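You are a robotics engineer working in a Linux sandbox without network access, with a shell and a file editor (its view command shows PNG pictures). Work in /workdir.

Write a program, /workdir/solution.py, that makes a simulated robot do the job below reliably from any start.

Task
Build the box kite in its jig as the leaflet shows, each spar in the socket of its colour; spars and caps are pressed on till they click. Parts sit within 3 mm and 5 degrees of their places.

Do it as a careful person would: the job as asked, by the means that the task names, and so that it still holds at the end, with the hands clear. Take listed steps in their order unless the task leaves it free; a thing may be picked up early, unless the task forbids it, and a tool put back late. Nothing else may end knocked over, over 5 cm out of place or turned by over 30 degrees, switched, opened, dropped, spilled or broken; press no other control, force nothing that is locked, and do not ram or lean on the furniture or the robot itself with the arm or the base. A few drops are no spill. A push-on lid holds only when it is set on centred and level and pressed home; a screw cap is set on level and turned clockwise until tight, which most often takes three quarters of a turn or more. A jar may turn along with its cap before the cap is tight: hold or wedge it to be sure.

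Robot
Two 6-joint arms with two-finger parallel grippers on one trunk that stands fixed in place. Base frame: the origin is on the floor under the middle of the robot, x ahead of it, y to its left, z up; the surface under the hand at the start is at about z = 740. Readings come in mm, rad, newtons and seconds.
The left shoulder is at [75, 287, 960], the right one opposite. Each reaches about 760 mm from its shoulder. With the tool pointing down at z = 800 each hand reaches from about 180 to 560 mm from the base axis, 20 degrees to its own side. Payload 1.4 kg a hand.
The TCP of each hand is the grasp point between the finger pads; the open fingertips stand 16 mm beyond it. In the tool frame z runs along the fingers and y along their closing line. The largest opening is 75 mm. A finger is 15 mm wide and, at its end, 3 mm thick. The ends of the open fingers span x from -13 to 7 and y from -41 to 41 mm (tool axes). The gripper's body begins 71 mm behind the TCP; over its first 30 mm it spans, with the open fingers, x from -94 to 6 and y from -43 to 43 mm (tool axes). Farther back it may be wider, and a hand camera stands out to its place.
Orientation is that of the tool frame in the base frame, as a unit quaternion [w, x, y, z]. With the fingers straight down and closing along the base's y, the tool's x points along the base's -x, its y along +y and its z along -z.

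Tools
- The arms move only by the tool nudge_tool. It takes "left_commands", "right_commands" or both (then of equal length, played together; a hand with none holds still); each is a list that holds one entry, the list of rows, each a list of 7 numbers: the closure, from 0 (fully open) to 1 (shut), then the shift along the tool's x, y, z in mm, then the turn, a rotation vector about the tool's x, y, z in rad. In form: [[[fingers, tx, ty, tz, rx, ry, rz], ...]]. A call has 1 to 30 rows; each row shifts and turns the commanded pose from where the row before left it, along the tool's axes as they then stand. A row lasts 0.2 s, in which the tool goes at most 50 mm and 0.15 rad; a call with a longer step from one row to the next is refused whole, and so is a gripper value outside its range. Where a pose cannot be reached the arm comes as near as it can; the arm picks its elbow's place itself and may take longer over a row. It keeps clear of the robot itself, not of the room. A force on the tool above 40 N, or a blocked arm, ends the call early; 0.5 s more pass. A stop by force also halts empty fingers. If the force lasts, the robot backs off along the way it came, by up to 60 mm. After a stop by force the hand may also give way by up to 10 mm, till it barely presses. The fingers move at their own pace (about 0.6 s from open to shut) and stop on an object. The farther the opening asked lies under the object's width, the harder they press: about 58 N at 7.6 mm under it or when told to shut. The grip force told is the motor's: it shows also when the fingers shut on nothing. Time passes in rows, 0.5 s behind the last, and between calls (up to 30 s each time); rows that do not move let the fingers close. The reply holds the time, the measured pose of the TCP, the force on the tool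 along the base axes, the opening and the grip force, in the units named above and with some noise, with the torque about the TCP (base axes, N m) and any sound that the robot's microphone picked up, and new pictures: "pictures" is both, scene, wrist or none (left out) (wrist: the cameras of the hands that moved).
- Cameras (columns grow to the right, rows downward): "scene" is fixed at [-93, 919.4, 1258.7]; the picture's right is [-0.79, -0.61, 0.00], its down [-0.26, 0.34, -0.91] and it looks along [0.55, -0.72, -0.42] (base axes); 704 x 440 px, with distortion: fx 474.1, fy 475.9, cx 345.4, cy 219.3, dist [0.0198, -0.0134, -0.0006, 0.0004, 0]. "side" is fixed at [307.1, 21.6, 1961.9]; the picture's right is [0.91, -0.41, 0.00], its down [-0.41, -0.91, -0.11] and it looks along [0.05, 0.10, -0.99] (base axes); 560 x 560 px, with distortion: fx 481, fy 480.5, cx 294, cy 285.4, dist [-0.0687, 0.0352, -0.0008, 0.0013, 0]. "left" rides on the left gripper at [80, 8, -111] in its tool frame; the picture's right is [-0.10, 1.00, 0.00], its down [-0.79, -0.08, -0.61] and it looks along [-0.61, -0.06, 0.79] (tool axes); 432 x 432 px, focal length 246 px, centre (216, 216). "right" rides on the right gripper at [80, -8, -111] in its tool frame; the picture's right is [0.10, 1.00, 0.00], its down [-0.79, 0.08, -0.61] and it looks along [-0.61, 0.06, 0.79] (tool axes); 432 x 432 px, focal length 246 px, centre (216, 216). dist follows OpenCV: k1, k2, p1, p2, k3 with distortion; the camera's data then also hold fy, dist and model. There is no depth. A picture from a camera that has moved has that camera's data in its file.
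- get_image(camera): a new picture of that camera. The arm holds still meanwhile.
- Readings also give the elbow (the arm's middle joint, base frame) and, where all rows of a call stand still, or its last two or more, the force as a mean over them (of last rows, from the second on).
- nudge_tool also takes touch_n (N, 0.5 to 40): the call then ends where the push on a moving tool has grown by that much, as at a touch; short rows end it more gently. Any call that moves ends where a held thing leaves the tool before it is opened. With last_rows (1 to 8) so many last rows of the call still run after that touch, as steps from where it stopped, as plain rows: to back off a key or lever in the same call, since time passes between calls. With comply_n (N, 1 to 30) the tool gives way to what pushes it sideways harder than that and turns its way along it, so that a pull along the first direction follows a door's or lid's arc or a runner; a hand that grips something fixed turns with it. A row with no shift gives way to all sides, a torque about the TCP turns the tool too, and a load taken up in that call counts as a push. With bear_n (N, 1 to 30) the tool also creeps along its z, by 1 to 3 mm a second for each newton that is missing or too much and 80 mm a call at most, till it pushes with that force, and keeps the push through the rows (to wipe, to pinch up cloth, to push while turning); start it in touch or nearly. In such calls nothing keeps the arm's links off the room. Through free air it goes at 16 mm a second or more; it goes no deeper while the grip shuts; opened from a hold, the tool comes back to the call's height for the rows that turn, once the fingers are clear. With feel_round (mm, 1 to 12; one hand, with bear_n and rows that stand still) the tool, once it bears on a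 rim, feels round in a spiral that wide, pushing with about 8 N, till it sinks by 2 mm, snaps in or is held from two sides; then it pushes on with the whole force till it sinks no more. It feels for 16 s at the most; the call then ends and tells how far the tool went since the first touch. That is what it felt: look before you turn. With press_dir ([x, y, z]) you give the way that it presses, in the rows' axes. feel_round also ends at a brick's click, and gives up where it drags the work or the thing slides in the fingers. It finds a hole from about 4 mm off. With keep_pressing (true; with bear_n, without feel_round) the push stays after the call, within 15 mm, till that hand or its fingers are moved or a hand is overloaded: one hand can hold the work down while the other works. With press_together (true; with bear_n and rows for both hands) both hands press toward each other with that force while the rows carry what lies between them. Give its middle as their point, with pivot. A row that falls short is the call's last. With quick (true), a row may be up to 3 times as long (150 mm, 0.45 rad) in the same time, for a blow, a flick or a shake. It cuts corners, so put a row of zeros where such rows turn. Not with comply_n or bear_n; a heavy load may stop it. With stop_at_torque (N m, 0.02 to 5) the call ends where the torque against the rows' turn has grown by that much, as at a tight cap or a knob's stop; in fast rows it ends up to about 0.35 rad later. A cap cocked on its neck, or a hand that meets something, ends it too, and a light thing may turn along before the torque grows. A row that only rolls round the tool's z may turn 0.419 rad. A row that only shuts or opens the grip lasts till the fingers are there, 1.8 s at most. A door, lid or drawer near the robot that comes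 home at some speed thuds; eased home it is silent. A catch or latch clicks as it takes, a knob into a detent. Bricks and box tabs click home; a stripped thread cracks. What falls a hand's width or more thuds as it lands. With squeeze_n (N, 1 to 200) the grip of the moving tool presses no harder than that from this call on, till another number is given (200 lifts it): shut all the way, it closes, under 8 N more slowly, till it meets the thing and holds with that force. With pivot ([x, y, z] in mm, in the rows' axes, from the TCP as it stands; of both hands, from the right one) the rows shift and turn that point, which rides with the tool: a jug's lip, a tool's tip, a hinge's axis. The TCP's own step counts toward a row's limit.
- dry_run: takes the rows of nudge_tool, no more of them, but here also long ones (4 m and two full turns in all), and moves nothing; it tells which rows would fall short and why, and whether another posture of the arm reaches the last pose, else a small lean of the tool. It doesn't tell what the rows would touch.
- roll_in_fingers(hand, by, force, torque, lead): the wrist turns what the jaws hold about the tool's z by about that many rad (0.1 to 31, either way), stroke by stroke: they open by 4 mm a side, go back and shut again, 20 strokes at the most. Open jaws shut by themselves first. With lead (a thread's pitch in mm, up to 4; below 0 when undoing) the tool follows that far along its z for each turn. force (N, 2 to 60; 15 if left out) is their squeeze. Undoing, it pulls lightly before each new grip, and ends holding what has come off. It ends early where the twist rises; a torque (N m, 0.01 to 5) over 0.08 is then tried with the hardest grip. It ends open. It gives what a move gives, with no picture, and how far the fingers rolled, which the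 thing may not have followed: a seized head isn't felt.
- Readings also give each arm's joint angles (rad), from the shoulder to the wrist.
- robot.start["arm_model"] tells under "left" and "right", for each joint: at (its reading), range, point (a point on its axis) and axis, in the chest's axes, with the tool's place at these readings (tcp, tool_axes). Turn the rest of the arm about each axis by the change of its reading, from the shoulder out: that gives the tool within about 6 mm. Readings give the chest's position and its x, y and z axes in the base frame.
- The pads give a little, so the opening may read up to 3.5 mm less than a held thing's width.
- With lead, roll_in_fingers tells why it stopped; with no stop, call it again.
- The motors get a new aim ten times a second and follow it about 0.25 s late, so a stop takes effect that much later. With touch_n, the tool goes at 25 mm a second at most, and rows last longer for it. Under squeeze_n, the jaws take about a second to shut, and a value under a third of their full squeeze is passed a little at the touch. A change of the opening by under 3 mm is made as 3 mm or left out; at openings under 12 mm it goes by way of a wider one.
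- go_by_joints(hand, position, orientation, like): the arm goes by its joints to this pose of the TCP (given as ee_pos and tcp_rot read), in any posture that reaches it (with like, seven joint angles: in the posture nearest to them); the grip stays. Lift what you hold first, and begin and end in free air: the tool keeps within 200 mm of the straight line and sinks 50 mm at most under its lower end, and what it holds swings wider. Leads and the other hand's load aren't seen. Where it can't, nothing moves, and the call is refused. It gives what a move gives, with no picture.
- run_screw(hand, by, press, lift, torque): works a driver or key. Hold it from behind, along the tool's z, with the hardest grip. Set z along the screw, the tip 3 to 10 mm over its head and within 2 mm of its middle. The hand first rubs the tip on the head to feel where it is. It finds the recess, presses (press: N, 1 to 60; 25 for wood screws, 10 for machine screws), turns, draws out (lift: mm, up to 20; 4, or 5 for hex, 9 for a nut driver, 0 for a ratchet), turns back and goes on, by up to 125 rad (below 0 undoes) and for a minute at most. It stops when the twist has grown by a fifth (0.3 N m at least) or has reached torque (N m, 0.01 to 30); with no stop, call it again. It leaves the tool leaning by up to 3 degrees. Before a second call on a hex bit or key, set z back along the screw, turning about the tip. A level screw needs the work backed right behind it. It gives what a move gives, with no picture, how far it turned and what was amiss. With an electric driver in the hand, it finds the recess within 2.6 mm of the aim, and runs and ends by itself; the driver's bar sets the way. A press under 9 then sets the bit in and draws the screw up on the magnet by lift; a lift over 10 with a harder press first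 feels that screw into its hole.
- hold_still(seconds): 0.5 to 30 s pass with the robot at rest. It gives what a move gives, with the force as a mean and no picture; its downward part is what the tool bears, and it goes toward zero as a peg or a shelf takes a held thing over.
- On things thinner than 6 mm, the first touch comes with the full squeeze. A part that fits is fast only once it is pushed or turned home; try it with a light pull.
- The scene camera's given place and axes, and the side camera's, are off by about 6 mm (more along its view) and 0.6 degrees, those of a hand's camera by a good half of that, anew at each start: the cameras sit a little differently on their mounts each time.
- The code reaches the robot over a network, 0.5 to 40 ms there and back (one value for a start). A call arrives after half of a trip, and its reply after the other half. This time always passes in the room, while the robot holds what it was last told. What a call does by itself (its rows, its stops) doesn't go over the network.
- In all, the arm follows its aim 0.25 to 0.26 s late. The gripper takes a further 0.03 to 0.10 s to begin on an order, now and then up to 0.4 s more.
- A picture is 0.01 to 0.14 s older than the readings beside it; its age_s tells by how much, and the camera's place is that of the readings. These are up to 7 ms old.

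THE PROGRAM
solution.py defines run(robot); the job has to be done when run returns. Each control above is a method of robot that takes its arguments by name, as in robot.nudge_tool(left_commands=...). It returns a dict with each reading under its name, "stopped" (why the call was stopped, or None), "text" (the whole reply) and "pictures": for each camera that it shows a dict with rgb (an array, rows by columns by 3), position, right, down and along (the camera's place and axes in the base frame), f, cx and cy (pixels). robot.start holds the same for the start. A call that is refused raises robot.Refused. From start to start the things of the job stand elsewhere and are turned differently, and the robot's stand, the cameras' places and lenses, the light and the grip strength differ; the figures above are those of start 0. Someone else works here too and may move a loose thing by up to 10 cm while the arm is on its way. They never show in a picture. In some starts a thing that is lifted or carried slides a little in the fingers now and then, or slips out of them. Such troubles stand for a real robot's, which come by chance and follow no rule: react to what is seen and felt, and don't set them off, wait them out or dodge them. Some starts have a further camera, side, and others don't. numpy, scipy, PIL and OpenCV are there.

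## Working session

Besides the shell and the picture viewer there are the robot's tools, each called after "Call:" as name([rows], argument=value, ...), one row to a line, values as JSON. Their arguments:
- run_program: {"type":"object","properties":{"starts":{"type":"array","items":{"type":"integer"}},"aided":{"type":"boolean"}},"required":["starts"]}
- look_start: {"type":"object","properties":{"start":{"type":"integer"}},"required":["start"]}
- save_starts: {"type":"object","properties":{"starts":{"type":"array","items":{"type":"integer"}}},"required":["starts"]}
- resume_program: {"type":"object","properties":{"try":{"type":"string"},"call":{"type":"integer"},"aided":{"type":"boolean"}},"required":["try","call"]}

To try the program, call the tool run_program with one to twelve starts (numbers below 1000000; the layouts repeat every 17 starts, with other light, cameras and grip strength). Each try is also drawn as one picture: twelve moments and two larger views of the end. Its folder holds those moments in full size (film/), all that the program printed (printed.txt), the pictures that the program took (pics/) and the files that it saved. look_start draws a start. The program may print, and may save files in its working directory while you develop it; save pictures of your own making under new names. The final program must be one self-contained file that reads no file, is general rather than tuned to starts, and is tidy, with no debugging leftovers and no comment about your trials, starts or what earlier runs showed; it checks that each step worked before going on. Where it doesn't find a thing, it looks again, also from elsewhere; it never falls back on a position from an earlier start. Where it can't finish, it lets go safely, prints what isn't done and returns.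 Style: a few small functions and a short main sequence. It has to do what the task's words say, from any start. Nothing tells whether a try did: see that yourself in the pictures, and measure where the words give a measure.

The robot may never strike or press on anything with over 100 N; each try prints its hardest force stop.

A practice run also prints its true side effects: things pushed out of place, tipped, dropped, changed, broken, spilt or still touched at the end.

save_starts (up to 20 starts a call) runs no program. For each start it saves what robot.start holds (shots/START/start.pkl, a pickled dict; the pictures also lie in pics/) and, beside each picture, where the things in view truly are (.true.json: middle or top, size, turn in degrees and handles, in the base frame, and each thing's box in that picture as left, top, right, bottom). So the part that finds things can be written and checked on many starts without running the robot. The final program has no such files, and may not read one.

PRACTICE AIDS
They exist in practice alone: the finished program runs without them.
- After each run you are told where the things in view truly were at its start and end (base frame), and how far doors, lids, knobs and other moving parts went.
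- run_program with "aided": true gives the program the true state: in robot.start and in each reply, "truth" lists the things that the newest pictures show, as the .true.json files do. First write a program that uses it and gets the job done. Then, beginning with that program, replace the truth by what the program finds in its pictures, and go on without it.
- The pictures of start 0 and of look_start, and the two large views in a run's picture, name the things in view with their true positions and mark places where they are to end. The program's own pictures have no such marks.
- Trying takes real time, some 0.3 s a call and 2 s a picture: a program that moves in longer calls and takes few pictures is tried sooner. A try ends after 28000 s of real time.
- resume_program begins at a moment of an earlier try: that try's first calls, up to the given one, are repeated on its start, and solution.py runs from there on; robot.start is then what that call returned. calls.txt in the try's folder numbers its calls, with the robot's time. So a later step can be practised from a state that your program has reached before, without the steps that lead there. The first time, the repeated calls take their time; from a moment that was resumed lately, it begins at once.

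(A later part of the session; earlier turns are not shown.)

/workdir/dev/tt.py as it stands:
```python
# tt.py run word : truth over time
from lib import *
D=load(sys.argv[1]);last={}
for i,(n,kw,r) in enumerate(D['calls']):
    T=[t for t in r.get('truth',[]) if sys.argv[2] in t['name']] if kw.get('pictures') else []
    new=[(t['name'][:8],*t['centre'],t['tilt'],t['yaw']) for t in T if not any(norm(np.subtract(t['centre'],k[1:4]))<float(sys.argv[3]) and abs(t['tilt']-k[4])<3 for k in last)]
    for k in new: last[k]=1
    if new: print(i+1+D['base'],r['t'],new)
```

Call:
run_program(starts=[1,2,3,5,6,8], aided=true)

```text
start 1: the program ran to its end; ended at 2285 s after 828 calls; force stops 0; side effects: bk spacer1 on the floor; picture: runs/028_start1/film.png
truly, at the start (base frame, mm): spacer tube middle [475.0, -41.0, 778.0], turned -89.0 degrees; spacer tube middle [476.0, -85.0, 778.0], turned -89.0 degrees; spacer tube middle [477.0, -129.0, 778.0], turned -89.0 degrees; spacer tube middle [478.0, -173.0, 778.0], turned -89.0 degrees; red sail cell middle [410.0, 446.0, 777.0], turned 174.0 degrees; yellow sail cell middle [630.0, 297.0, 777.0], turned 69.0 degrees; head cross middle [631.0, 514.0, 748.0], turned 41.0 degrees; red long spar middle [683.0, -81.0, 876.0], turned -89.0 degrees; end cap middle [539.0, -261.0, 749.0], turned -68.0 degrees; yellow long spar middle [685.0, -169.0, 876.0], turned -89.0 degrees; end cap middle [348.0, 142.0, 749.0], turned 126.0 degrees; green long spar middle [682.0, -37.0, 876.0], turned -89.0 degrees; end cap middle [342.0, -174.0, 748.0], turned 121.0 degrees; blue long spar middle [684.0, -125.0, 876.0], turned -89.0 degrees; end cap middle [397.0, 217.0, 749.0], turned 11.0 degrees; red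 rung middle [426.0, -448.0, 782.0], turned -90.0 degrees
truly, at the end (base frame, mm): spacer tube middle [585.0, 179.0, 995.0], turned -132.0 degrees; spacer tube middle [64.0, -340.0, 6.0], turned -54.0 degrees; spacer tube middle [585.0, 179.0, 875.0], turned -132.0 degrees; spacer tube middle [585.0, 179.0, 935.0], turned -92.0 degrees; red sail cell middle [520.0, 116.0, 807.0], turned 90.0 degrees; yellow sail cell middle [630.0, 297.0, 777.0], turned 69.0 degrees; head cross middle [631.0, 514.0, 748.0], turned 41.0 degrees; red long spar middle [455.0, 180.0, 881.0], turned -44.0 degrees; end cap middle [536.0, -252.0, 748.0], turned 30.0 degrees; yellow long spar middle [455.0, 50.0, 881.0], turned -42.0 degrees; end cap middle [348.0, 142.0, 749.0], turned 126.0 degrees; green long spar middle [585.0, 49.0, 881.0], turned -44.0 degrees; end cap middle [342.0, -174.0, 748.0], turned 121.0 degrees; blue long spar middle [585.0, 179.0, 881.0], turned -62.0 degrees; end cap middle [397.0, 217.0, 749.0], turned 11.0 degrees; parts board middle [446.0, -106.0, 752.0], turned -88.0 degrees
 -5.77 [475. -88. 778.] [65. 65. 75.] [-7.  1. 53.] 70.0
  relook [-0.6 -0.7 -0.4] [-0.3 -0.2  1.1] 0.86 132 [-0.3 -0.9 -0.5] 0.87 66
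  at [-0.4  0.1  0.3 -0.  -0.1  0.1] gap 12.0 [ 1.   1.2 -0.  -0.2  0.1  0.2] lifted 12.0
  sight 3 grip [-0.3  0.2 -0.2 -0.1  0.6 -0.5] 0.72 140 kite [-1.8 -0.1  0.1  0.1  0.1  0.4] 0.22 264 rel [ 1.3  1.6 15.8 -0.6  1.   0. ] true ([585.0, 182.0, 1055.0], 1, -140.0)
  sight 3 grip [ 0.3  0.3 -1.  -0.1  0.3 -0.3] 0.84 137 kite [-1.6 -0.2 -0.8  0.2  0.1  0.5] 0.3 383 rel [ 1.5 -0.3 17.1 -0.7  0.4 -0.5] true ([585.0, 179.0, 1056.0], 1, -140.0)
  sight 3 grip [-0.1  0.1 -1.5 -0.1  0.7 -0.3] 0.72 140 kite [ 0.3 -0.1 -0.1  0.1  0.2 -0.2] 0.33 448 rel [-1.7  1.4 16.2 -0.1  0.9  0.4] true ([585.0, 181.0, 1055.0], 1, -140.0)
  sight 3 grip [ 0.1  0.4 -1.2 -0.1  0.2 -0.4] 0.77 138 kite [ 1.  -0.9 -0.7  0.  -0.   0.1] 0.29 417 rel [-1.9  1.9 17.1 -0.4  0.5  0.3] true ([585.0, 181.0, 1056.0], 1, -140.0)
trouble: the tube does not go on
  better 809 1.0 0.36
  [719] heard: thud, thud
  find tube [(0.31, [417, -541, 749]), (0.31, [416, -539, 749]), (0.2, [319, -421, 778]), (0.2, [318, -395, 778]), (0.14, [319, -309, 778]), (0.08, [381, -384, 778])]
  find yellow cell [(0.79, [632, 291, 777]), (0.28, [508, 338, 777]), (0.21, [659, 352, 774])]
  find cross [(0.8, [633, 509, 748]), (0.09, [347, 135, 747]), (0.08, [498, -342, 748])]
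  find tube [(0.36, [559, 508, 779]), (0.33, [590, 506, 777]), (0.27, [482, -594, 778]), (0.27, [478, -660, 775]), (0.24, [630, 491, 779]), (0.22, [627, 430, 778])]
  find tube [(0.36, [559, 508, 779]), (0.33, [590, 506, 777]), (0.24, [630, 491, 779]), (0.22, [627, 430, 778]), (0.22, [632, 580, 780]), (0.15, [631, 547, 780])]
  find cap [(0.91, [341, -179, 749]), (0.9, [398, 212, 749]), (0.84, [534, -258, 749]), (0.82, [347, 137, 749]), (0.31, [194, 569, 748]), (0.0, [538, 516, 749])]
MARK tube 10 call 828 wall 1690 cpu 209
Traceback (most recent call last):
  File "solution.py", line 1495, in run
    try: _run(Spy(robot))
         ~~~~^^^^^^^^^^^^
  File "solution.py", line 1433, in run
    persist(bench, build_in, *step)
    ~~~~~~~^^^^^^^^^^^^^^^^^^^^^^^^
  File "solution.py", line 1421, in persist
    if step(bench, *details):
       ~~~~^^^^^^^^^^^^^^^^^
  File "solution.py", line 1398, in build_in
    DEV['searches'] = DEV.get('searches', 0) + 1; assert DEV['searches'] < 2  # dev
                                                         ^^^^^^^^^^^^^^^^^^^
AssertionError
MARK end call 828 wall 1690 cpu 209

start 2: the program ran to its end; ended at 2783 s after 975 calls; force stops 0; side effects: none; picture: runs/028_start2/film.png
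truly, at the start (base frame, mm): spacer tube middle [368.0, -104.0, 778.0], turned -90.0 degrees; spacer tube middle [368.0, -148.0, 778.0], turned -90.0 degrees; spacer tube middle [368.0, -192.0, 778.0], turned -90.0 degrees; spacer tube middle [368.0, -236.0, 778.0], turned -90.0 degrees; red sail cell middle [395.0, 265.0, 777.0], turned 9.0 degrees; yellow sail cell middle [585.0, 274.0, 777.0], turned -93.0 degrees; head cross middle [465.0, 463.0, 748.0], turned 69.0 degrees; red long spar middle [598.0, -83.0, 876.0], turned -113.0 degrees; end cap middle [243.0, -112.0, 749.0], turned 57.0 degrees; yellow long spar middle [564.0, -164.0, 876.0], turned -113.0 degrees; end cap middle [273.0, 206.0, 748.0], turned 146.0 degrees; green long spar middle [615.0, -42.0, 876.0], turned -113.0 degrees; end cap middle [226.0, 25.0, 749.0], turned 97.0 degrees; blue long spar middle [581.0, -123.0, 876.0], turned -113.0 degrees; end cap middle [469.0, -116.0, 748.0], turned 127.0 degrees; parts board middle [340.0, -170.0, 752.0], turned -90.0 degrees
truly, at the end (base frame, mm): spacer tube middle [486.0, 129.0, 875.0], turned -139.0 degrees; spacer tube middle [486.0, 130.0, 935.0], turned -123.0 degrees; spacer tube middle [486.0, 130.0, 995.0], turned -127.0 degrees; spacer tube middle [274.0, 6.0, 746.0], turned 179.0 degrees; red sail cell middle [421.0, 65.0, 807.0], turned 90.0 degrees; yellow sail cell middle [585.0, 274.0, 777.0], turned -93.0 degrees; head cross middle [465.0, 463.0, 748.0], turned 69.0 degrees; red long spar middle [356.0, 130.0, 881.0], turned -124.0 degrees; end cap middle [243.0, -112.0, 749.0], turned 57.0 degrees; yellow long spar middle [355.0, 0.0, 881.0], turned -142.0 degrees; end cap middle [273.0, 206.0, 748.0], turned 146.0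 degrees; green long spar middle [485.0, -1.0, 881.0], turned -129.0 degrees; end cap middle [226.0, 25.0, 749.0], turned 97.0 degrees; blue long spar middle [486.0, 129.0, 881.0], turned -60.0 degrees; end cap middle [469.0, -116.0, 748.0], turned 127.0 degrees; foot cross middle [420.0, 65.0, 759.0], turned -90.0 degrees
 true ([483.0, 129.0, 1057.0], 179, -115.0)
trouble: the tube does not go on
  better 416 1.77 1.36
  find tube [(0.71, [352, 346, 747]), (0.71, [352, 347, 747]), (0.21, [352, 337, 778]), (0.09, [448, 489, 778]), (0.09, [425, 452, 778]), (0.09, [433, 524, 778])]
  inspect 3 [352.3 346.2 746.8] [90. 96.] ([356.0, 343.0, 746.0], 90, 6.0)
tube left -3.88 [352. 346. 747.] [65. 65. 75.] [-8.  0. 51.] 80.0
  relook [ 0.3  0.4 -0.2] [-0.1  0.  -0.7] 0.89 132 [ 0.4  0.3 -0.1] 0.88 66
  at [ 1.2  1.2  2.  -0.5  0.1  0.1] gap 12.2 [-0.4 -3.4  1.7  0.7 -0.2  0.2] lifted 12.2
  sight 3 grip [-0.2 -0.   1.3  0.   0.4  0.2] 0.91 152 kite [-1.5 -0.8 -0.2  0.  -0.   0.4] 0.26 242 rel [ 1.7  0.7 17.2  0.7  0.5 -0.5] true ([484.0, 130.0, 1057.0], 179, -115.0)
  sight 3 grip [ 0.   0.   1.2 -0.   0.5  0.2] 0.87 153 kite [ 0.2 -0.  -1.1  0.1 -0.1 -0.1] 0.28 363 rel [-0.7  0.6 17.6  0.2  0.9  0.4] true ([485.0, 130.0, 1056.0], 179, -114.0)
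  sight 3 grip [0.1 0.2 1.1 0.1 0.6 0.1] 0.9 148 kite [ 1.6  1.2 -0.9  0.1 -0.1 -0.3] 0.32 365 rel [-1.7 -1.3 18.1 -0.2  0.7  0.4] true ([484.0, 130.0, 1057.0], 179, -114.0)
  sight 3 grip [-0.2  0.6  1.4  0.   0.8 -0.2] 0.9 144 kite [ 2.4  1.  -0.6  0.  -0.  -0.3] 0.33 335 rel [-0.5 -0.6 20.2  0.5  0.8  0.1] true ([485.0, 128.0, 1059.0], 179, -115.0)
trouble: the tube does not go on
  better 426 1.76 1.36
  find tube [(0.68, [356, 342, 747]), (0.12, [367, 342, 778]), (0.11, [413, 443, 778]), (0.09, [516, 494, 780]), (0.09, [483, 413, 777]), (0.09, [490, 481, 779])]
  inspect 3 [356.2 342.4 747.1] [ 90. 159.] ([360.0, 339.0, 746.0], 90, -112.0)
relocate tube left 0.77 [356. 342. 747.]
  relook [ 0.6 -0.2 -0.4] [0.  0.1 0.1] 0.79 132 [ 0.6 -0.2 -0.5] 0.91 66
  at [ 0.7  0.2 -0.7 -0.1 -0.1 -0. ] gap 12.2 [ 0.6  0.  -0.7 -0.1 -0.1  0. ] lifted 12.2
  better 451 1.34 0.38
  find tube [(0.76, [273, 9, 747]), (0.76, [273, 8, 747]), (0.2, [274, 50, 748]), (0.11, [271, -14, 776]), (0.1, [272, 15, 777]), (0.1, [373, -191, 778])]
  inspect 3 [273.2   9.  747.1] [ 90. -91.] ([274.0, 6.0, 746.0], 90, 179.0)
MARK tube 10 call 975 wall 2217 cpu 216
Traceback (most recent call last):
  File "solution.py", line 1495, in run
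    try: _run(Spy(robot))
         ~~~~^^^^^^^^^^^^
  File "solution.py", line 1433, in run
    persist(bench, build_in, *step)
    ~~~~~~~^^^^^^^^^^^^^^^^^^^^^^^^
  File "solution.py", line 1425, in persist
    raise Trouble('too many tries have failed')
<run_path>.Trouble: too many tries have failed
MARK end call 975 wall 2217 cpu 216

start 3: the program ran to its end; ended at 826 s after 288 calls; force stops 0; side effects: none; picture: runs/028_start3/film.png
truly, at the start (base frame, mm): spacer tube middle [477.0, -102.0, 778.0], turned -103.0 degrees; spacer tube middle [467.0, -144.0, 778.0], turned -103.0 degrees; spacer tube middle [457.0, -187.0, 778.0], turned -103.0 degrees; spacer tube middle [447.0, -230.0, 778.0], turned -103.0 degrees; red sail cell middle [328.0, 279.0, 777.0], turned -94.0 degrees; yellow sail cell middle [511.0, 267.0, 777.0], turned 178.0 degrees; head cross middle [407.0, 457.0, 748.0], turned -174.0 degrees; red long spar middle [608.0, -109.0, 876.0], turned -64.0 degrees; end cap middle [304.0, 131.0, 748.0], turned 52.0 degrees; yellow long spar middle [647.0, -187.0, 876.0], turned -64.0 degrees; end cap middle [301.0, -290.0, 749.0], turned -61.0 degrees; green long spar middle [588.0, -69.0, 876.0], turned -64.0 degrees; end cap middle [218.0, -191.0, 749.0], turned 129.0 degrees; blue long spar middle [627.0, -148.0, 876.0], turned -64.0 degrees; end cap middle [328.0, -250.0, 749.0], turned -81.0 degrees; parts board middle [435.0, -159.0, 752.0], turned -103.0 degrees
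truly, at the end (base frame, mm): spacer tube middle [477.0, -102.0, 778.0], turned -103.0 degrees; spacer tube middle [467.0, -144.0, 778.0], turned -103.0 degrees; spacer tube middle [457.0, -187.0, 778.0], turned -103.0 degrees; spacer tube middle [447.0, -230.0, 778.0], turned -103.0 degrees; red sail cell middle [328.0, 279.0, 777.0], turned -94.0 degrees; yellow sail cell middle [511.0, 267.0, 777.0], turned 178.0 degrees; head cross middle [407.0, 457.0, 748.0], turned -174.0 degrees; red long spar middle [355.0, 131.0, 881.0], turned -54.0 degrees; end cap middle [304.0, 131.0, 748.0], turned 52.0 degrees; yellow long spar middle [647.0, -188.0, 876.0], turned -64.0 degrees; end cap middle [301.0, -290.0, 749.0], turned -61.0 degrees; green long spar middle [484.0, 0.0, 881.0], turned -47.0 degrees; end cap middle [218.0, -191.0, 749.0], turned 129.0 degrees; blue long spar middle [485.0, 130.0, 881.0], turned -35.0 degrees; end cap middle [328.0, -250.0, 749.0], turned -81.0 degrees; foot cross middle [420.0, 65.0, 759.0], turned -90.0 degrees
  0.6 -0.3 -0.1  0.3 -0.1] 0.85 795 rel [-2.4 -2.8 15.8 -0.2  0.2  0.7] true ([485.0, -2.0, 914.0], 0, -45.0)
1.6 1.9 0.4   in [ -0.2   0.1 -17.2]
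  [162] heard: snap
  push 12 True [-1.8 -1.3 -5.8] [-2.6, -1.2, 11.6] 4.8
  confirm 2 [0.6 1.1 0.9] 0.78 403 ([486.0, 1.0, 881.0], 0, -46.0)
MARK spar 2 call 170 wall 523 cpu 95
  find red spar [(0.8, [608, -109, 876]), (0.23, [264, 329, 877]), (0.14, [388, 183, 744])]
  find yellow spar [(0.2, [567, 202, 875]), (0.16, [435, 202, 874]), (0.15, [442, 326, 877])]
  find red cell [(0.63, [327, 278, 779]), (0.08, [306, 301, 779]), (0.08, [300, 259, 780])]
  find yellow cell [(0.79, [510, 266, 778]), (0.15, [511, 332, 778]), (0.07, [489, 288, 779])]
  find cross [(0.8, [405, 456, 748]), (0.09, [308, -200, 751]), (0.09, [242, -279, 750])]
  find tube [(0.88, [475, -102, 779]), (0.84, [446, -231, 780]), (0.82, [465, -145, 779]), (0.77, [455, -188, 779]), (0.43, [479, -378, 780]), (0.33, [356, -663, 778])]
  find yellow spar [(0.37, [441, 145, 747]), (0.21, [447, 355, 747]), (0.19, [441, 327, 874])]
  find cap [(0.9, [300, -291, 750]), (0.87, [328, -251, 749]), (0.83, [216, -194, 748]), (0.74, [302, 130, 749]), (0.0, [466, 531, 749]), (0.0, [481, 402, 749])]
MARK spar 3 call 245 wall 625 cpu 114
red spar right -2.8 [ 608. -109.  876.] [-65.   65.  -17.5] [ -8.  -1. 226.] 50.0
  relook [-0.7  0.6  1. ] [0.  0.2 1.3] 0.88 338 [-0.3  0.6  1.3] 0.85 166
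  at [-2.2 -0.8  0.7 -0.1 -0.4  0.1] gap 4.8 [-1.3 -0.7  0.4  0.  -0.2  0.3] lifted 4.8
  sight 3 grip [-0.4  0.4 -0.2  0.1 -0.2  0.1] 0.88 356 kite [-0.1  1.2  0.6 -0.1  0.1  0.1] 0.83 1211 rel [-2.2 -0.7 15.2 -0.2  0.1 -0. ] true ([353.0, 130.0, 913.0], 0, -54.0)
1.5 1.4 2.8 1.5 0.6   in [ -0.5   0.4 -16.8]
  [280] heard: snap
  push 15 True [-2.9 -0.  -5.4] [0.8, -1.7, 14.4] 4.8
  confirm 2 [0.7 0.9 0.6] 0.81 371 ([355.0, 131.0, 881.0], 0, -54.0)
MARK spar 4 call 288 wall 707 cpu 117
Traceback (most recent call last):
  File "solution.py", line 1495, in run
    try: _run(Spy(robot))
         ~~~~^^^^^^^^^^^^
  File "solution.py", line 1433, in run
    persist(bench, build_in, *step)
    ~~~~~~~^^^^^^^^^^^^^^^^^^^^^^^^
  File "solution.py", line 1421, in persist
    if step(bench, *details):
       ~~~~^^^^^^^^^^^^^^^^^
  File "solution.py", line 1398, in build_in
    DEV['searches'] = DEV.get('searches', 0) + 1; assert DEV['searches'] < 2  # dev
                                                         ^^^^^^^^^^^^^^^^^^^
AssertionError
MARK end call 288 wall 707 cpu 117

start 5: the program ran to its end; ended at 2790 s after 994 calls; force stops 0; side effects: none; picture: runs/028_start5/film.png
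truly, at the start (base frame, mm): spacer tube middle [433.0, -131.0, 778.0], turned -84.0 degrees; spacer tube middle [438.0, -175.0, 778.0], turned -84.0 degrees; spacer tube middle [443.0, -219.0, 778.0], turned -84.0 degrees; spacer tube middle [447.0, -263.0, 778.0], turned -84.0 degrees; red sail cell middle [353.0, 270.0, 777.0], turned 91.0 degrees; yellow sail cell middle [537.0, 264.0, 777.0], turned -174.0 degrees; head cross middle [499.0, 457.0, 748.0], turned -179.0 degrees; red long spar middle [642.0, -79.0, 876.0], turned -104.0 degrees; end cap middle [283.0, -129.0, 748.0], turned 121.0 degrees; yellow long spar middle [620.0, -164.0, 876.0], turned -104.0 degrees; end cap middle [339.0, 58.0, 749.0], turned 64.0 degrees; green long spar middle [652.0, -36.0, 876.0], turned -104.0 degrees; end cap middle [534.0, -249.0, 749.0], turned -92.0 degrees; blue long spar middle [631.0, -121.0, 876.0], turned -104.0 degrees; end cap middle [288.0, 18.0, 748.0], turned -137.0 degrees; red rung middle [376.0, -498.0, 782.0], turned -90.0 degrees
truly, at the end (base frame, mm): spacer tube middle [535.0, 1.0, 875.0], turned 124.0 degrees; spacer tube middle [535.0, 130.0, 935.0], turned -143.0 degrees; spacer tube middle [535.0, 130.0, 875.0], turned -150.0 degrees; spacer tube middle [535.0, 130.0, 995.0], turned -98.0 degrees; red sail cell middle [470.0, 65.0, 807.0], turned 180.0 degrees; yellow sail cell middle [537.0, 264.0, 777.0], turned -174.0 degrees; head cross middle [499.0, 457.0, 748.0], turned -179.0 degrees; red long spar middle [405.0, 131.0, 881.0], turned -107.0 degrees; end cap middle [283.0, -129.0, 748.0], turned 121.0 degrees; yellow long spar middle [404.0, 1.0, 881.0], turned -116.0 degrees; end cap middle [335.0, 50.0, 748.0], turned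 -34.0 degrees; green long spar middle [534.0, 0.0, 881.0], turned -125.0 degrees; end cap middle [535.0, -241.0, 748.0], turned 170.0 degrees; blue long spar middle [535.0, 130.0, 881.0], turned -84.0 degrees; end cap middle [288.0, 18.0, 748.0], turned -137.0 degrees; foot cross middle [470.0, 65.0, 759.0], turned -90.0 degrees
.0, 1060.0], 1, -15.0)
  sight 3 grip [-3.3 -0.7  0.3  0.2 -0.5  0.5] 0.7 145 kite [ 2.2  1.5 -0.2 -0.   0.1 -0.4] 0.29 317 rel [-2.5 -0.5 22.   0.5 -0.7  0.7] true ([534.0, 131.0, 1060.0], 1, -15.0)
  sight 3 grip [-2.   0.4  0.1  0.1 -0.7  0.2] 0.78 126 kite [ 1.1 -2.5 -0.2  0.2  0.1 -1.2] 0.38 397 rel [-0.9  1.8 19.5 -0.1 -0.6  1.1] true ([536.0, 128.0, 1059.0], 0, -15.0)
  sight 3 grip [-0.9 -0.1 -0.2  0.1 -0.2  0.2] 0.73 127 kite [ 0.6  3.6 -0.1  0.  -0.  -0.3] 0.33 200 rel [-1.3 -3.8 17.8  0.2 -0.   0.1] true ([535.0, 129.0, 1058.0], 1, -15.0)
trouble: the tube does not go on
  better 190 0.7 0.36
  find tube [(0.7, [298, -446, 749]), (0.26, [482, -525, 778]), (0.23, [510, -696, 750]), (0.21, [287, -483, 748]), (0.2, [303, -427, 777]), (0.2, [514, -705, 778])]
  inspect 3 [ 297.8 -446.4  748.7] [90. 74.] ([297.0, -447.0, 746.0], 90, 164.0)
tube right -3.29 [ 298. -446.  749.] [ 65. -65.  75.] [-8.  1. 50.] 90.0
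  relook [ 0.3 -0.7 -0.3] [-0.1 -0.   0.3] 0.89 132 [ 0.2 -0.8 -0.2] 0.87 66
  at [ 0.1 -1.4  3.5  0.1 -0.1 -0.2] gap 12.1 [-0.2 -2.5  2.   0.2 -0.1 -0.3] lifted 12.1
  sight 3 grip [-2.6  1.1 -1.8 -0.1  2.2  0. ] 0.78 128 kite [-0.9  1.2 -0.2 -0.1 -0.  -0.3] 0.43 354 rel [-0.7  0.2 21.   0.4  2.1  0.3] true ([534.0, 0.0, 1060.0], 179, 124.0)
0.9   in [  0.3   0.8 -18.4]
  down 0.0 [ 0.  -0.1  1.4]
trouble: the tube is not seen in its seat
  find yellow cell [(0.83, [536, 265, 778]), (0.26, [406, 251, 778]), (0.16, [530, 332, 777])]
  find cross [(0.82, [497, 457, 748]), (0.22, [435, 393, 749]), (0.2, [432, 517, 749])]
  find tube [(0.34, [423, -700, 778]), (0.3, [452, 414, 779]), (0.3, [416, -687, 778]), (0.26, [485, 441, 779]), (0.23, [433, -635, 778]), (0.23, [416, -668, 778])]
  find tube [(0.34, [423, -700, 778]), (0.3, [452, 414, 779]), (0.3, [416, -687, 778]), (0.26, [485, 441, 779]), (0.23, [433, -635, 778]), (0.23, [416, -668, 778])]
  find cap [(0.88, [287, 19, 748]), (0.88, [534, -240, 749]), (0.84, [283, -129, 749]), (0.8, [335, 51, 748]), (0.0, [430, 390, 749]), (0.0, [427, 522, 749])]
MARK tube 9 call 994 wall 2098 cpu 194
Traceback (most recent call last):
  File "solution.py", line 1495, in run
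    try: _run(Spy(robot))
         ~~~~^^^^^^^^^^^^
  File "solution.py", line 1433, in run
    persist(bench, build_in, *step)
    ~~~~~~~^^^^^^^^^^^^^^^^^^^^^^^^
  File "solution.py", line 1425, in persist
    raise Trouble('too many tries have failed')
<run_path>.Trouble: too many tries have failed
MARK end call 994 wall 2098 cpu 194

start 6: the program ran to its end; ended at 759 s after 259 calls; force stops 0; side effects: none; picture: runs/028_start6/film.png
truly, at the start (base frame, mm): spacer tube middle [468.0, -54.0, 778.0], turned -90.0 degrees; spacer tube middle [468.0, -98.0, 778.0], turned -90.0 degrees; spacer tube middle [468.0, -142.0, 778.0], turned -90.0 degrees; spacer tube middle [468.0, -186.0, 778.0], turned -90.0 degrees; red sail cell middle [453.0, 324.0, 777.0], turned 90.0 degrees; yellow sail cell middle [635.0, 387.0, 777.0], turned 73.0 degrees; head cross middle [440.0, 505.0, 748.0], turned 96.0 degrees; red long spar middle [644.0, -129.0, 876.0], turned -105.0 degrees; end cap middle [683.0, 168.0, 749.0], turned 26.0 degrees; yellow long spar middle [621.0, -214.0, 876.0], turned -105.0 degrees; end cap middle [531.0, -145.0, 748.0], turned 109.0 degrees; green long spar middle [655.0, -86.0, 876.0], turned -105.0 degrees; end cap middle [522.0, -235.0, 749.0], turned -95.0 degrees; blue long spar middle [632.0, -171.0, 876.0], turned -105.0 degrees; end cap middle [333.0, 24.0, 749.0], turned -87.0 degrees; red rung middle [426.0, -448.0, 782.0], turned -90.0 degrees
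truly, at the end (base frame, mm): spacer tube middle [467.0, -54.0, 778.0], turned -90.0 degrees; spacer tube middle [467.0, -98.0, 778.0], turned -90.0 degrees; spacer tube middle [466.0, -143.0, 778.0], turned -83.0 degrees; spacer tube middle [467.0, -186.0, 778.0], turned -90.0 degrees; red sail cell middle [376.0, 313.0, 778.0], turned 91.0 degrees; yellow sail cell middle [635.0, 387.0, 777.0], turned 73.0 degrees; head cross middle [440.0, 505.0, 748.0], turned 96.0 degrees; red long spar middle [556.0, -203.0, 881.0], turned -12.0 degrees; end cap middle [304.0, -117.0, 748.0], turned -178.0 degrees; yellow long spar middle [572.0, -290.0, 881.0], turned -5.0 degrees; end cap middle [507.0, -104.0, 748.0], turned 125.0 degrees; green long spar middle [548.0, -162.0, 881.0], turned -41.0 degrees; end cap middle [484.0, -240.0, 749.0], turned 3.0 degrees; blue long spar middle [563.0, -247.0, 881.0], turned -50.0 degrees; end cap middle [333.0, 24.0, 749.0], turned -87.0 degrees; spar stand middle [534.0, -230.0, 775.0], turned -80.0 degrees
), (0.1, [317, 282, 877])]
  find blue spar [(0.08, [431, -601, 876]), (0.05, [610, 80, 745]), (0.04, [291, 607, 877])]
  find green spar [(0.49, [550, -158, 878]), (0.04, [586, 431, 876]), (0.03, [569, 403, 876])]
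  find yellow spar [(0.21, [663, 310, 876]), (0.2, [577, 454, 878]), (0.14, [654, 410, 745])]
  find cap [(0.84, [331, 25, 749]), (0.75, [508, -100, 749]), (0.63, [304, -116, 749]), (0.62, [484, -236, 750]), (0.0, [358, 564, 749]), (0.0, [376, 435, 749])]
MARK spar 1 call 187 wall 502 cpu 134
  find red spar [(0.2, [311, 252, 877]), (0.18, [441, 267, 744]), (0.12, [434, 250, 878])]
  find blue spar [(0.06, [429, -601, 877]), (0.05, [402, -568, 876]), (0.04, [291, 612, 877])]
  find green spar [(0.31, [480, 476, 748]), (0.23, [570, -158, 878]), (0.15, [539, 431, 747])]
  find yellow spar [(0.31, [580, 471, 874]), (0.2, [541, 342, 874]), (0.16, [558, 431, 878])]
  find red cell [(0.71, [373, 315, 778]), (0.22, [373, 286, 778]), (0.08, [353, 294, 778])]
  find yellow cell [(0.77, [632, 390, 778]), (0.17, [615, 328, 776]), (0.16, [565, 407, 779])]
  find cross [(0.84, [435, 508, 749]), (0.22, [365, 563, 749]), (0.05, [251, -36, 749])]
  find tube [(0.83, [466, -140, 779]), (0.81, [466, -51, 779]), (0.81, [467, -95, 779]), (0.74, [467, -183, 779]), (0.36, [480, -649, 776]), (0.24, [395, 458, 779])]
  find red spar [(0.14, [302, 342, 876]), (0.08, [343, 246, 877]), (0.08, [432, 345, 877])]
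  find blue spar [(0.06, [429, -601, 877]), (0.05, [402, -568, 876]), (0.04, [291, 612, 877])]
  find green spar [(0.23, [570, -158, 878]), (0.11, [544, 428, 746]), (0.1, [493, 479, 743])]
  find yellow spar [(0.3, [580, 471, 874]), (0.19, [542, 342, 874]), (0.17, [649, 412, 744])]
  find cap [(0.88, [332, 25, 750]), (0.86, [304, -116, 749]), (0.54, [508, -100, 749]), (0.25, [245, -146, 747]), (0.11, [232, 239, 748]), (0.1, [190, -23, 748])]
MARK spar 2 call 259 wall 618 cpu 162
Traceback (most recent call last):
  File "solution.py", line 1495, in run
    try: _run(Spy(robot))
         ~~~~^^^^^^^^^^^^
  File "solution.py", line 1433, in run
    persist(bench, build_in, *step)
    ~~~~~~~^^^^^^^^^^^^^^^^^^^^^^^^
  File "solution.py", line 1421, in persist
    if step(bench, *details):
       ~~~~^^^^^^^^^^^^^^^^^
  File "solution.py", line 1398, in build_in
    DEV['searches'] = DEV.get('searches', 0) + 1; assert DEV['searches'] < 2  # dev
                                                         ^^^^^^^^^^^^^^^^^^^
AssertionError
MARK end call 259 wall 618 cpu 162

start 8: the program ran to its end; ended at 3080 s after 1060 calls; force stops 0; side effects: none; picture: runs/028_start8/film.png
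truly, at the start (base frame, mm): spacer tube middle [427.0, -122.0, 778.0], turned -90.0 degrees; spacer tube middle [427.0, -166.0, 778.0], turned -90.0 degrees; spacer tube middle [427.0, -210.0, 778.0], turned -90.0 degrees; spacer tube middle [426.0, -254.0, 778.0], turned -90.0 degrees; red sail cell middle [373.0, 267.0, 777.0], turned -177.0 degrees; yellow sail cell middle [564.0, 273.0, 777.0], turned 175.0 degrees; head cross middle [440.0, 465.0, 748.0], turned 166.0 degrees; red long spar middle [527.0, -182.0, 876.0], turned -92.0 degrees; end cap middle [344.0, -10.0, 749.0], turned -131.0 degrees; yellow long spar middle [523.0, -270.0, 876.0], turned -92.0 degrees; end cap middle [624.0, 76.0, 748.0], turned 176.0 degrees; green long spar middle [529.0, -138.0, 876.0], turned -92.0 degrees; end cap middle [300.0, -260.0, 748.0], turned -127.0 degrees; blue long spar middle [525.0, -226.0, 876.0], turned -92.0 degrees; end cap middle [304.0, -80.0, 749.0], turned -145.0 degrees; red rung middle [376.0, -498.0, 782.0], turned -90.0 degrees
truly, at the end (base frame, mm): spacer tube middle [535.0, -1.0, 875.0], turned 105.0 degrees; spacer tube middle [535.0, 129.0, 875.0], turned -169.0 degrees; spacer tube middle [535.0, 129.0, 935.0], turned -133.0 degrees; spacer tube middle [535.0, 129.0, 995.0], turned -153.0 degrees; red sail cell middle [470.0, 64.0, 807.0], turned -90.0 degrees; yellow sail cell middle [564.0, 273.0, 777.0], turned 175.0 degrees; head cross middle [440.0, 465.0, 748.0], turned 166.0 degrees; red long spar middle [405.0, 130.0, 881.0], turned -54.0 degrees; end cap middle [344.0, -10.0, 749.0], turned -131.0 degrees; yellow long spar middle [405.0, 0.0, 881.0], turned -94.0 degrees; end cap middle [281.0, -126.0, 748.0], turned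 117.0 degrees; green long spar middle [535.0, -1.0, 881.0], turned -70.0 degrees; end cap middle [300.0, -260.0, 748.0], turned -127.0 degrees; blue long spar middle [535.0, 129.0, 881.0], turned -58.0 degrees; end cap middle [304.0, -80.0, 749.0], turned -145.0 degrees; red rung middle [376.0, -498.0, 782.0], turned -90.0 degrees
9]), (0.1, [275, -58, 748]), (0.08, [262, 23, 747]), (0.07, [230, -2, 748])]
  inspect 3 [269.5 -16.7 747.3] [ 90. 131.] ([272.0, -15.0, 746.0], 90, -139.0)
tube right 2.03 [269. -17. 747.] [65. 65. 75.] [-8.  0. 47.] 110.0
  relook [-0.1 -0.2 -0.6] [0.2 1.1 0.2] 0.86 132 [-0.1 -0.5 -0.6] 0.79 66
  at [-0.8 -1.6  3.1 -0.  -0.1 -0.3] gap 11.9 [ 0.1  1.9  3.  -0.8  0.1  0.1] lifted 11.9
  sight 3 grip [-0.4  0.1 -0.  -0.1 -0.7  0.1] 0.76 150 kite [-1.7  2.4 -0.5  0.1 -0.   0.5] 0.16 338 rel [ 1.  -2.2 20.1  0.1 -0.9 -0.6] true ([534.0, 129.0, 1059.0], 179, 74.0)
  sight 3 grip [-0.6 -0.4  0.4  0.1 -0.7  0.5] 0.7 131 kite [ 1.   2.6 -0.1  0.  -0.   0. ] 0.26 291 rel [-1.4 -1.3 20.   0.5 -0.9  0.2] true ([533.0, 130.0, 1059.0], 179, 74.0)
  sight 3 grip [-2.1 -0.7  0.6  0.1 -1.   0.5] 0.74 128 kite [ 1.8  0.8 -1.8 -0.  -0.1 -0.8] 0.37 318 rel [-2.1 -0.2 22.1  0.6 -1.   0.9] true ([534.0, 130.0, 1059.0], 179, 74.0)
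  sight 3 grip [-1.3 -0.2 -0.   0.1 -0.9  0.2] 0.64 143 kite [ 0.9  2.2 -1.7 -0.1 -0.1 -0.4] 0.28 318 rel [-1.6 -1.3 20.8  0.3 -0.9  0.4] true ([533.0, 130.0, 1059.0], 179, 74.0)
trouble: the tube does not go on
  better 116 0.72 0.36
  find tube [(0.71, [291, 47, 747]), (0.25, [283, 13, 748]), (0.22, [283, 10, 747]), (0.17, [461, 396, 779]), (0.16, [298, 91, 747]), (0.15, [298, 93, 748])]
  inspect 3 [290.6  46.7 746.9] [91. 78.] ([293.0, 48.0, 746.0], 90, 168.0)
tube right -4.13 [291.  47. 747.] [ 65. -65.  75.] [-8.  0. 50.] 90.0
  relook [-0.1 -0.4  0.3] [-0.1 -0.6  0.1] 0.78 132 [-0.1 -0.3  0.3] 0.8 66
  at [-0.1 -0.5  1.2  0.1  0.2  0. ] gap 12.2 [ 0.6 -0.3  0.8  0.1  0.4  0. ] lifted 12.2
  sight 3 grip [-0.6  0.3 -0.5  0.   0.2 -0. ] 0.82 141 kite [-0.7  1.4 -0.6  0.  -0.1  0.5] 0.38 322 rel [-0.9 -1.7 18.4  0.3  0.7 -0.4] true ([535.0, -2.0, 1057.0], 180, 105.0)
  sight 3 grip [-1.   0.2 -1.1  0.1  0.2 -0.3] 0.8 144 kite [-1.2  0.6 -0.2 -0.  -0.   0.2] 0.41 285 rel [-0.9 -1.5 17.9 -0.1  0.3 -0.4] true ([535.0, -2.0, 1057.0], 180, 105.0)
1.1   in [  0.1  -0.6 -20.7]
  down 0.0 [ 0.6 -1.   1.4]
trouble: the tube is not seen in its seat
Traceback (most recent call last):
  File "solution.py", line 1495, in run
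    try: _run(Spy(robot))
         ~~~~^^^^^^^^^^^^
  File "solution.py", line 1433, in run
    persist(bench, build_in, *step)
    ~~~~~~~^^^^^^^^^^^^^^^^^^^^^^^^
  File "solution.py", line 1425, in persist
    raise Trouble('too many tries have failed')
<run_path>.Trouble: too many tries have failed
MARK end call 1060 wall 2396 cpu 225
```

```bash
cd /workdir; for s in 1; do echo == $s; grep -v "^  find\|MARK" runs/028_start$s/printed.txt | cut -c1-210 | head -75; done
```

```text
== 1
cal [6, 5] 20 rms 0.71 2.9 [521.37 110.39 770.    -0.     0.     0.  ] [array([-0.07,  0.31, -0.28, -0.48, -1.21,  3.47]), array([ 0.35,  0.23, -1.64, -1.79, -1.6 ,  0.04])]
cal [6, 5] 20 rms 0.58 2.3 [521.3  110.49 770.    -0.     0.     0.  ] [array([-0.03,  0.36, -0.21, -0.59, -1.21,  3.45]), array([ 0.28,  0.21, -1.31, -2.09, -1.59,  0.08])]
cal [14, 13] 36 rms 0.64 1.9 [519.73 109.87 770.    -0.     0.    -0.  ] [array([-0.05,  0.63,  0.01, -0.8 , -1.28,  3.35]), array([ 0.22,  0.37, -0.34, -3.1 , -1.75,  0.02])]
cal [14, 13] 36 rms 0.62 1.7 [519.71 109.88 770.    -0.     0.    -0.  ] [array([-0.05,  0.63,  0.01, -0.8 , -1.28,  3.35]), array([ 0.22,  0.37, -0.34, -3.11, -1.75,  0.01])]
  clear [ 539. -266.  750.] 1.2 0.6
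  clear [ 341. -179.  750.] 0.5 0.5
  clear [397. 212. 749.] 0.8 1.3
  clear [348. 137. 749.] 0.6 0.8
blue spar right -4.81 [ 684. -130.  877.] [ 65.   65.  -17.5] [ -9.  -2. 153.] 70.0
  relook [-0.6 -0.3  1.2] [-0.2  0.2  1.2] 0.84 416 [-0.9 -0.4  1.4] 0.84 207
  at [ 1.1  0.7 -0.2  0.   0.2 -0.2] gap 4.8 [ 0.7  0.5 -0.3  0.1  0.2  0. ] lifted 4.8
  sight 3 grip [ 0.8  0.4  0.2 -0.6 -0.2 -0.1] 0.84 345 kite [ 0.5  0.2  0.7 -0.1 -0.1 -0. ] 0.84 624 rel [-1.1  0.8 17.1  0.3  0.1  0.5] true ([584.0, 180.0, 915.0], 0, -60.0)
1.6 1.9 2.5 2.4 1.7 2.5   in [  1.   -1.5 -16. ]
  [132] heard: snap
  push 15 True [ -1.2  -4.8 -10.5] [-2.3, -1.6, 17.7] 4.8
  confirm 2 [ 1.  -0.2  0.5] 0.84 444 ([586.0, 180.0, 881.0], 0, -61.0)
green spar right -4.57 [682. -43. 877.] [ 65.  -65.  -17.5] [ -9.  -2. 153.] 70.0
  relook [-0.5 -0.7  0.7] [0.2 0.1 1.5] 0.85 416 [-0.9 -0.5  0.6] 0.85 205
  at [-2.6  0.1 -0.5  0.2 -0.2  0. ] gap 4.8 [-2.6  0.2 -1.5  0.1 -0.2  0.1] lifted 4.8
  sight 3 grip [ 0.   0.4  0.7 -0.4 -0.2 -0.1] 0.95 284 kite [ 0.3 -0.2  0.6 -0.2 -0.  -0.2] 0.88 1043 rel [-1.2  3.3 14.5  0.7  0.4  0.5] true ([583.0, 51.0, 913.0], 1, -43.0)
0.3   in [ -1.1  -0.1 -16.5]
  [167] heard: snap
  push 9 True [-2.  -0.4 -4.4] [-3.6, -2.1, 11.0] 4.8
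  confirm 2 [0.5 0.4 0.5] 0.85 381 ([585.0, 50.0, 881.0], 0, -44.0)
red spar right -3.6 [683. -87. 877.] [-65.   65.  -17.5] [ -9.  -2. 155.] 60.0
  relook [ 0.1 -1.2  0.2] [0.3 0.3 1.6] 0.88 383 [ 0.7 -0.6 -0.3] 0.95 186
  at [ 1.3  0.8 -1.3 -0.2 -0.4 -0.1] gap 4.8 [ 1.2  0.8 -1.2 -0.1 -0.4  0.1] lifted 4.8
  sight 3 grip [-0.8  0.5 -2.1 -0.3  0.  -0.2] 0.69 345 kite [ 0.3  0.3  0.8 -0.2  0.1  0. ] 0.84 1113 rel [-2.6 -0.4 20.4  0.3 -0.1  0.1] true ([454.0, 178.0, 918.0], 0, -41.0)
1.7 1.3 2.2 1.7 0.5   in [ 0.4  1.7 -3.5]
  push 4 False [-0.7  1.2 -0.3] [-0.4, -1.9, 4.9] 4.8
  [213] heard: snap
  push 15 True [-1.9 -1.4 -6.9] [0.4, -0.7, 18.0] 4.8
  confirm 2 [0.5 0.2 0.6] 0.8 487 ([455.0, 180.0, 881.0], 0, -44.0)
yellow spar right -3.44 [ 682. -175.  877.] [-65.  -65.  -17.5] [ -9.  -2. 195.] 60.0
  relook [ 0.1 -0.3 -0.9] [-0.   0.1  0.3] 0.84 342 [ 0.2 -0.2 -1.6] 0.83 181
  at [-0.6  1.   0.1 -0.3 -0.1  0. ] gap 4.8 [-0.5  0.9  0.2 -0.3 -0.1 -0.2] lifted 4.8
  sight 3 grip [-2.   0.  -1.4 -0.5 -0.  -0. ] 0.86 387 kite [ 0.7  0.3  0.7 -0.2  0.1  0. ] 0.89 631 rel [-3.7  2.4 20.5  0.7  0.1  0.4] true ([451.0, 48.0, 918.0], 0, -40.0)
0.5   in [ -0.2  -0.4 -16.1]
  [313] heard: snap
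  push 15 True [-1.7 -4.5 -6.2] [-0.2, 0.3, 17.3] 4.8
  confirm 2 [1.3 0.6 0.2] 0.81 438 ([455.0, 50.0, 881.0], 0, -41.0)
red cell left -0.64 [411. 441. 778.] [0. 0. 0.] [-3. 65. 63.] 40.0
  relook [0.  0.7 0.9] [-0.1 -0.1 -0.1] 0.7 700 [-0.2  1.   0.6] 0.65 342
  at [-1.6 -0.2 -0.4  0.1  0.1 -0. ] gap 1.2 [-1.8 -0.6 -1.1 -0.  -0.3 -0.4] lifted 1.2
  sight 3 grip [-0.  -0.2 -0.9  0.   0.6  0.5] 0.65 866 kite [-0.4 -0.6 -0.  -0.  -0.   0.1] 0.58 546 rel [-1.4 -0.5 16.   0.3  0.9 -0.4] true ([519.0, 114.0, 1061.0], 0, 90.0)
2.0 0.6   in [ -0.3  -0.2 -21. ]
  down 114.5 [-0.2 -0.2  1.2]
  confirm 2 [-0.9  0.5  0.6] 0.71 759 ([520.0, 116.0, 807.0], 0, 91.0)
tube left -5.78 [ 476. -134.  779.] [65. 65. 75.] [-8.  0. 53.] 70.0
  relook [-0.5 -0.4 -1.3] [-0.3  0.   0.5] 0.77 122 [-0.5 -0.4 -1.7] 0.86 56
  at [ 0.7 -0.9  0.8  0.  -0.1 -0.3] gap 12.2 [ 0.6 -1.   0.2  0.  -0.1 -0.1] lifted 12.2
  sight 3 grip [ 1.3  0.3  1.3  0.2 -0.3 -0.4] 0.75 148 kite [-0.5 -0.7 -0.6  0.   0.1  0.4] 0.55 475 rel [ 2.   2.2 14.7  0.  -0.3 -0.5] true ([587.0, 180.0, 1054.0], 1, -149.0)
2.3 1.1 1.1   in [ -0.5   0.1 -20.2]
  down 0.0 [-0.   0.3  0. ]
trouble: the tube is not seen in its seat
tube left -5.77 [ 476. -176.  779.] [65. 65. 75.] [-7.  4. 53.] 70.0
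  relook [ 0.1 -1.3 -0.9] [0.2 0.3 2.1] 0.66 132 [ 0.1 -1.3 -1.3] 0.75 56
  at [-4.2 -0.2  1.8  0.1 -0.6 -0.2] gap 12.8 [-4.2 -0.2  1.7  0.1 -0.6 -0.3] lifted 12.8
  sight 3 grip [ 0.2 -0.   1.4  0.1  0.1 -0.2] 0.79 148 kite [ 0.  -0.6 -0.8 -0.1  0.   0.1] 0.65 330 rel [ 1.6  0.3 19.1  0.3  0.3  0.1] true ([586.0, 180.0, 1058.0], 0, -120.0)
1.0   in [  0.1   0.1 -21.6]
  down 0.0 [ 3.2 -5.8 55.9]
trouble: the tube is not seen in its seat
tube left -5.75 [473. -44. 779.] [65. 65. 75.] [-7.  1. 53.] 70.0
  relook [ 2.6 -0.2 -1.2] [-0.1  0.4  0.1] 0.8 126 [ 2.2 -1.1 -0.9] 0.86 60
  at [-1.2 -1.5  0.5  0.1 -0.2  0.2] gap 12.6 [-1.2 -1.5  0.5  0.1 -0.2 -0.1] lifted 12.6
  sight 3 grip [ 1.3  0.2 -1.2  0.2  0.  -0.7] 0.68 137 kite [ 0.5  0.6 -0.6  0.   0.1 -0.2] 0.6 415 rel [-2.1  1.4 18.4 -0.3 -0.3  0.4] true ([585.0, 182.0, 1058.0], 1, -137.0)
2.7 1.0   in [ -0.   -0.1 -21.3]
  down 0.0 [ 20.3  -7.8 111.8]
trouble: the tube is not seen in its seat
tube left -5.77 [475. -88. 778.] [65. 65. 75.] [-7.  1. 53.] 70.0
  relook [-0.6 -0.7 -0.4] [-0.3 -0.2  1.1] 0.86 132 [-0.3 -0.9 -0.5] 0.87 66
  at [-0.4  0.1  0.3 -0.  -0.1  0.1] gap 12.0 [ 1.   1.2 -0.  -0.2  0.1  0.2] lifted 12.0
  sight 3 grip [-0.3  0.2 -0.2 -0.1  0.6 -0.5] 0.72 140 kite [-1.8 -0.1  0.1  0.1  0.1  0.4] 0.22 264 rel [ 1.3  1.6 15.8 -0.6  1.   0. ] true ([585.0, 182.0, 1055.0], 1, -140.0)
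  sight 3 grip [ 0.3  0.3 -1.  -0.1  0.3 -0.3] 0.84 137 kite [-1.6 -0.2 -0.8  0.2  0.1  0.5] 0.3 383 rel [ 1.5 -0.3 17.1 -0.7  0.4 -0.5] true ([585.0, 179.0, 1056.0], 1, -140.0)
  sight 3 grip [-0.1  0.1 -1.5 -0.1  0.7 -0.3] 0.72 140 kite [ 0.3 -0.1 -0.1  0.1  0.2 -0.2] 0.33 448 rel [-1.7  1.4 16.2 -0.1  0.9  0.4] true ([585.0, 181.0, 1055.0], 1, -140.0)
```

```bash
cd /workdir; grep -v "^  find" runs/028_start6/printed.txt | cut -c1-200 | head -24; cd dev; python3 tt.py 028_start6 '' 3 | tail -n +2 | cut -c1-420; echo; for s in 1 5; do python3 tt.py 028_start$s 'end cap' 1.5| cut -c1-300; done; grep "yellow spar" ../runs/028_start3/printed.txt | head -4
```

```text
cal [6, 6] 20 rms 0.71 3.1 [517.28 117.41 770.     0.     0.     0.01] [array([ 0.12, -0.05,  0.12,  2.11,  0.14, -1.35]), array([-0.51,  0.1 , -0.55,  1.03,  3.28,  2.97])]
cal [6, 6] 20 rms 0.62 2.6 [517.2  117.48 770.     0.     0.     0.01] [array([ 0.11, -0.03,  0.11,  2.1 ,  0.13, -1.35]), array([-0.47,  0.06, -0.55,  0.98,  3.22,  2.95])]
cal [13, 13] 36 rms 1.33 9.4 [517.8  118.33 770.     0.     0.     0.01] [array([ 0.24, -0.11,  0.06,  2.17,  0.13, -1.37]), array([-0.64,  0.1 , -0.16,  0.41,  3.37,  3.14])]
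cal [13, 13] 36 rms 0.84 2.9 [517.62 118.2  770.     0.     0.     0.01] [array([ 0.22, -0.12,  0.07,  2.18,  0.13, -1.37]), array([-0.64, -0.17, -0.  ,  0.33,  3.37,  3.13])]
MARK cal2 call 86 wall 304 cpu 76
  clear [ 523. -232.  749.] 1.2 1.0
  clear [ 529. -142.  749.] 0.8 0.8
  clear [331.  26. 750.] 0.6 0.6
  clear [680. 173. 749.] 2.0 4.5
  relook [ 0.8 -0.3  0.7] [-0.2 -0.7 -1.4] 0.92 64 [ 0.7 -0.3  0.7] 0.83 30
  at [-0.8 -0.4  2.1 -0.   0.1 -0.1] gap 14.6 [-0.6 -0.8  2.  -0.2  0.  -0.1] lifted 14.6
  better 343 1.32 0.43
  inspect 3 [ 303.  -115.5  749. ] [ 90. -88.] ([304.0, -117.0, 748.0], 90, -178.0)
  clear [ 523. -232.  749.] 1.2 1.0
  clear [ 529. -142.  749.] 0.8 0.8
  clear [331.  26. 750.] 0.6 0.6
  clear [ 303. -116.  749.] 0.5 0.5
blue spar right -4.81 [ 635. -166.  876.] [ 65.   65.  -17.5] [ -9.  -2. 153.] 70.0
  relook [4.9 5.6 0.5] [-1.6  4.7 -0. ] 0.07 364 [4.8 5.7 0.4] 0.08 210
trouble: the blue spar is no longer in its place
MARK spar 1 call 187 wall 502 cpu 134
MARK spar 2 call 259 wall 618 cpu 162
Traceback (most recent call last):
  File "solution.py", line 1495, in run
11 22.4 [('foot cro', 520.0, 115.0, 759.0, 0, -90.0)]
19 38.7 [('parts bo', 440.0, -120.0, 752.0, 0, -90.0)]
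31 65.0 [('green ru', 426.0, -364.0, 782.0, 0, -90.0)]
33 68.8 [('red rung', 426.0, -322.0, 782.0, 0, -90.0)]
56 157.7 [('yellow l', 616.0, -208.0, 876.0, 2, -106.0), ('spar sta', 634.0, -149.0, 768.0, 0, -105.0)]
61 172.4 [('red long', 621.0, -95.0, 876.0, 2, -122.0), ('yellow l', 574.0, -169.0, 876.0, 2, -122.0), ('end cap', 528.0, -144.0, 748.0, 90, 114.0), ('green lo', 644.0, -62.0, 876.0, 1, -122.0), ('end cap', 521.0, -226.0, 748.0, 87, 93.0), ('blue lon', 593.0, -134.0, 876.0, 1, -122.0)]
76 226.0 [('red sail', 376.0, 313.0, 778.0, 0, 91.0)]
103 336.0 [('end cap', 304.0, -117.0, 748.0, 90, -178.0)]
113 375.5 [('hub tube', 585.0, -325.0, 773.0, 0, -90.0)]
117 390.3 [('yellow l', 577.0, -173.0, 876.0, 3, -121.0), ('spar sta', 607.0, -117.0, 768.0, 0, -122.0)]
121 402.3 [('red long', 556.0, -203.0, 881.0, 14, -12.0), ('yellow l', 572.0, -290.0, 881.0, 14, -5.0), ('end cap', 507.0, -104.0, 748.0, 88, 125.0), ('green lo', 548.0, -162.0, 881.0, 14, -41.0), ('end cap', 484.0, -240.0, 749.0, 81, 3.0), ('blue lon', 563.0, -247.0, 881.0, 13, -50.0)]
238 697.4 [('spar sta', 534.0, -230.0, 775.0, 11, -80.0)]
241 708.5 [('rubber s', 580.0, -414.0, 783.0, 0, -90.0)]
244 716.4 [('green ru', 474.0, -322.0, 782.0, 0, -90.0)]

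5 8.0 [('end cap', 539.0, -261.0, 749.0, 123, -68.0), ('end cap', 348.0, 142.0, 749.0, 123, 126.0), ('end cap', 342.0, -174.0, 748.0, 87, 121.0), ('end cap', 397.0, 217.0, 749.0, 123, 11.0)]
295 838.6 [('end cap', 536.0, -252.0, 748.0, 90, 30.0)]
5 12.3 [('end cap', 283.0, -129.0, 748.0, 87, 121.0), ('end cap', 339.0, 58.0, 749.0, 123, 64.0), ('end cap', 534.0, -249.0, 749.0, 123, -92.0), ('end cap', 288.0, 18.0, 748.0, 87, -137.0)]
102 343.1 [('end cap', 536.0, -241.0, 748.0, 88, 149.0)]
568 1612.9 [('end cap', 335.0, 50.0, 748.0, 90, -34.0)]
  find yellow spar [(0.31, [441, 144, 746]), (0.21, [443, 332, 877]), (0.2, [448, 375, 746])]
  find yellow spar [(0.19, [436, 145, 745]), (0.17, [437, 198, 875]), (0.17, [447, 376, 745])]
  find yellow spar [(0.22, [568, 196, 874]), (0.13, [495, 200, 876]), (0.13, [395, 108, 745])]
  find yellow spar [(0.22, [568, 196, 874]), (0.13, [495, 200, 876]), (0.13, [395, 108, 745])]
```

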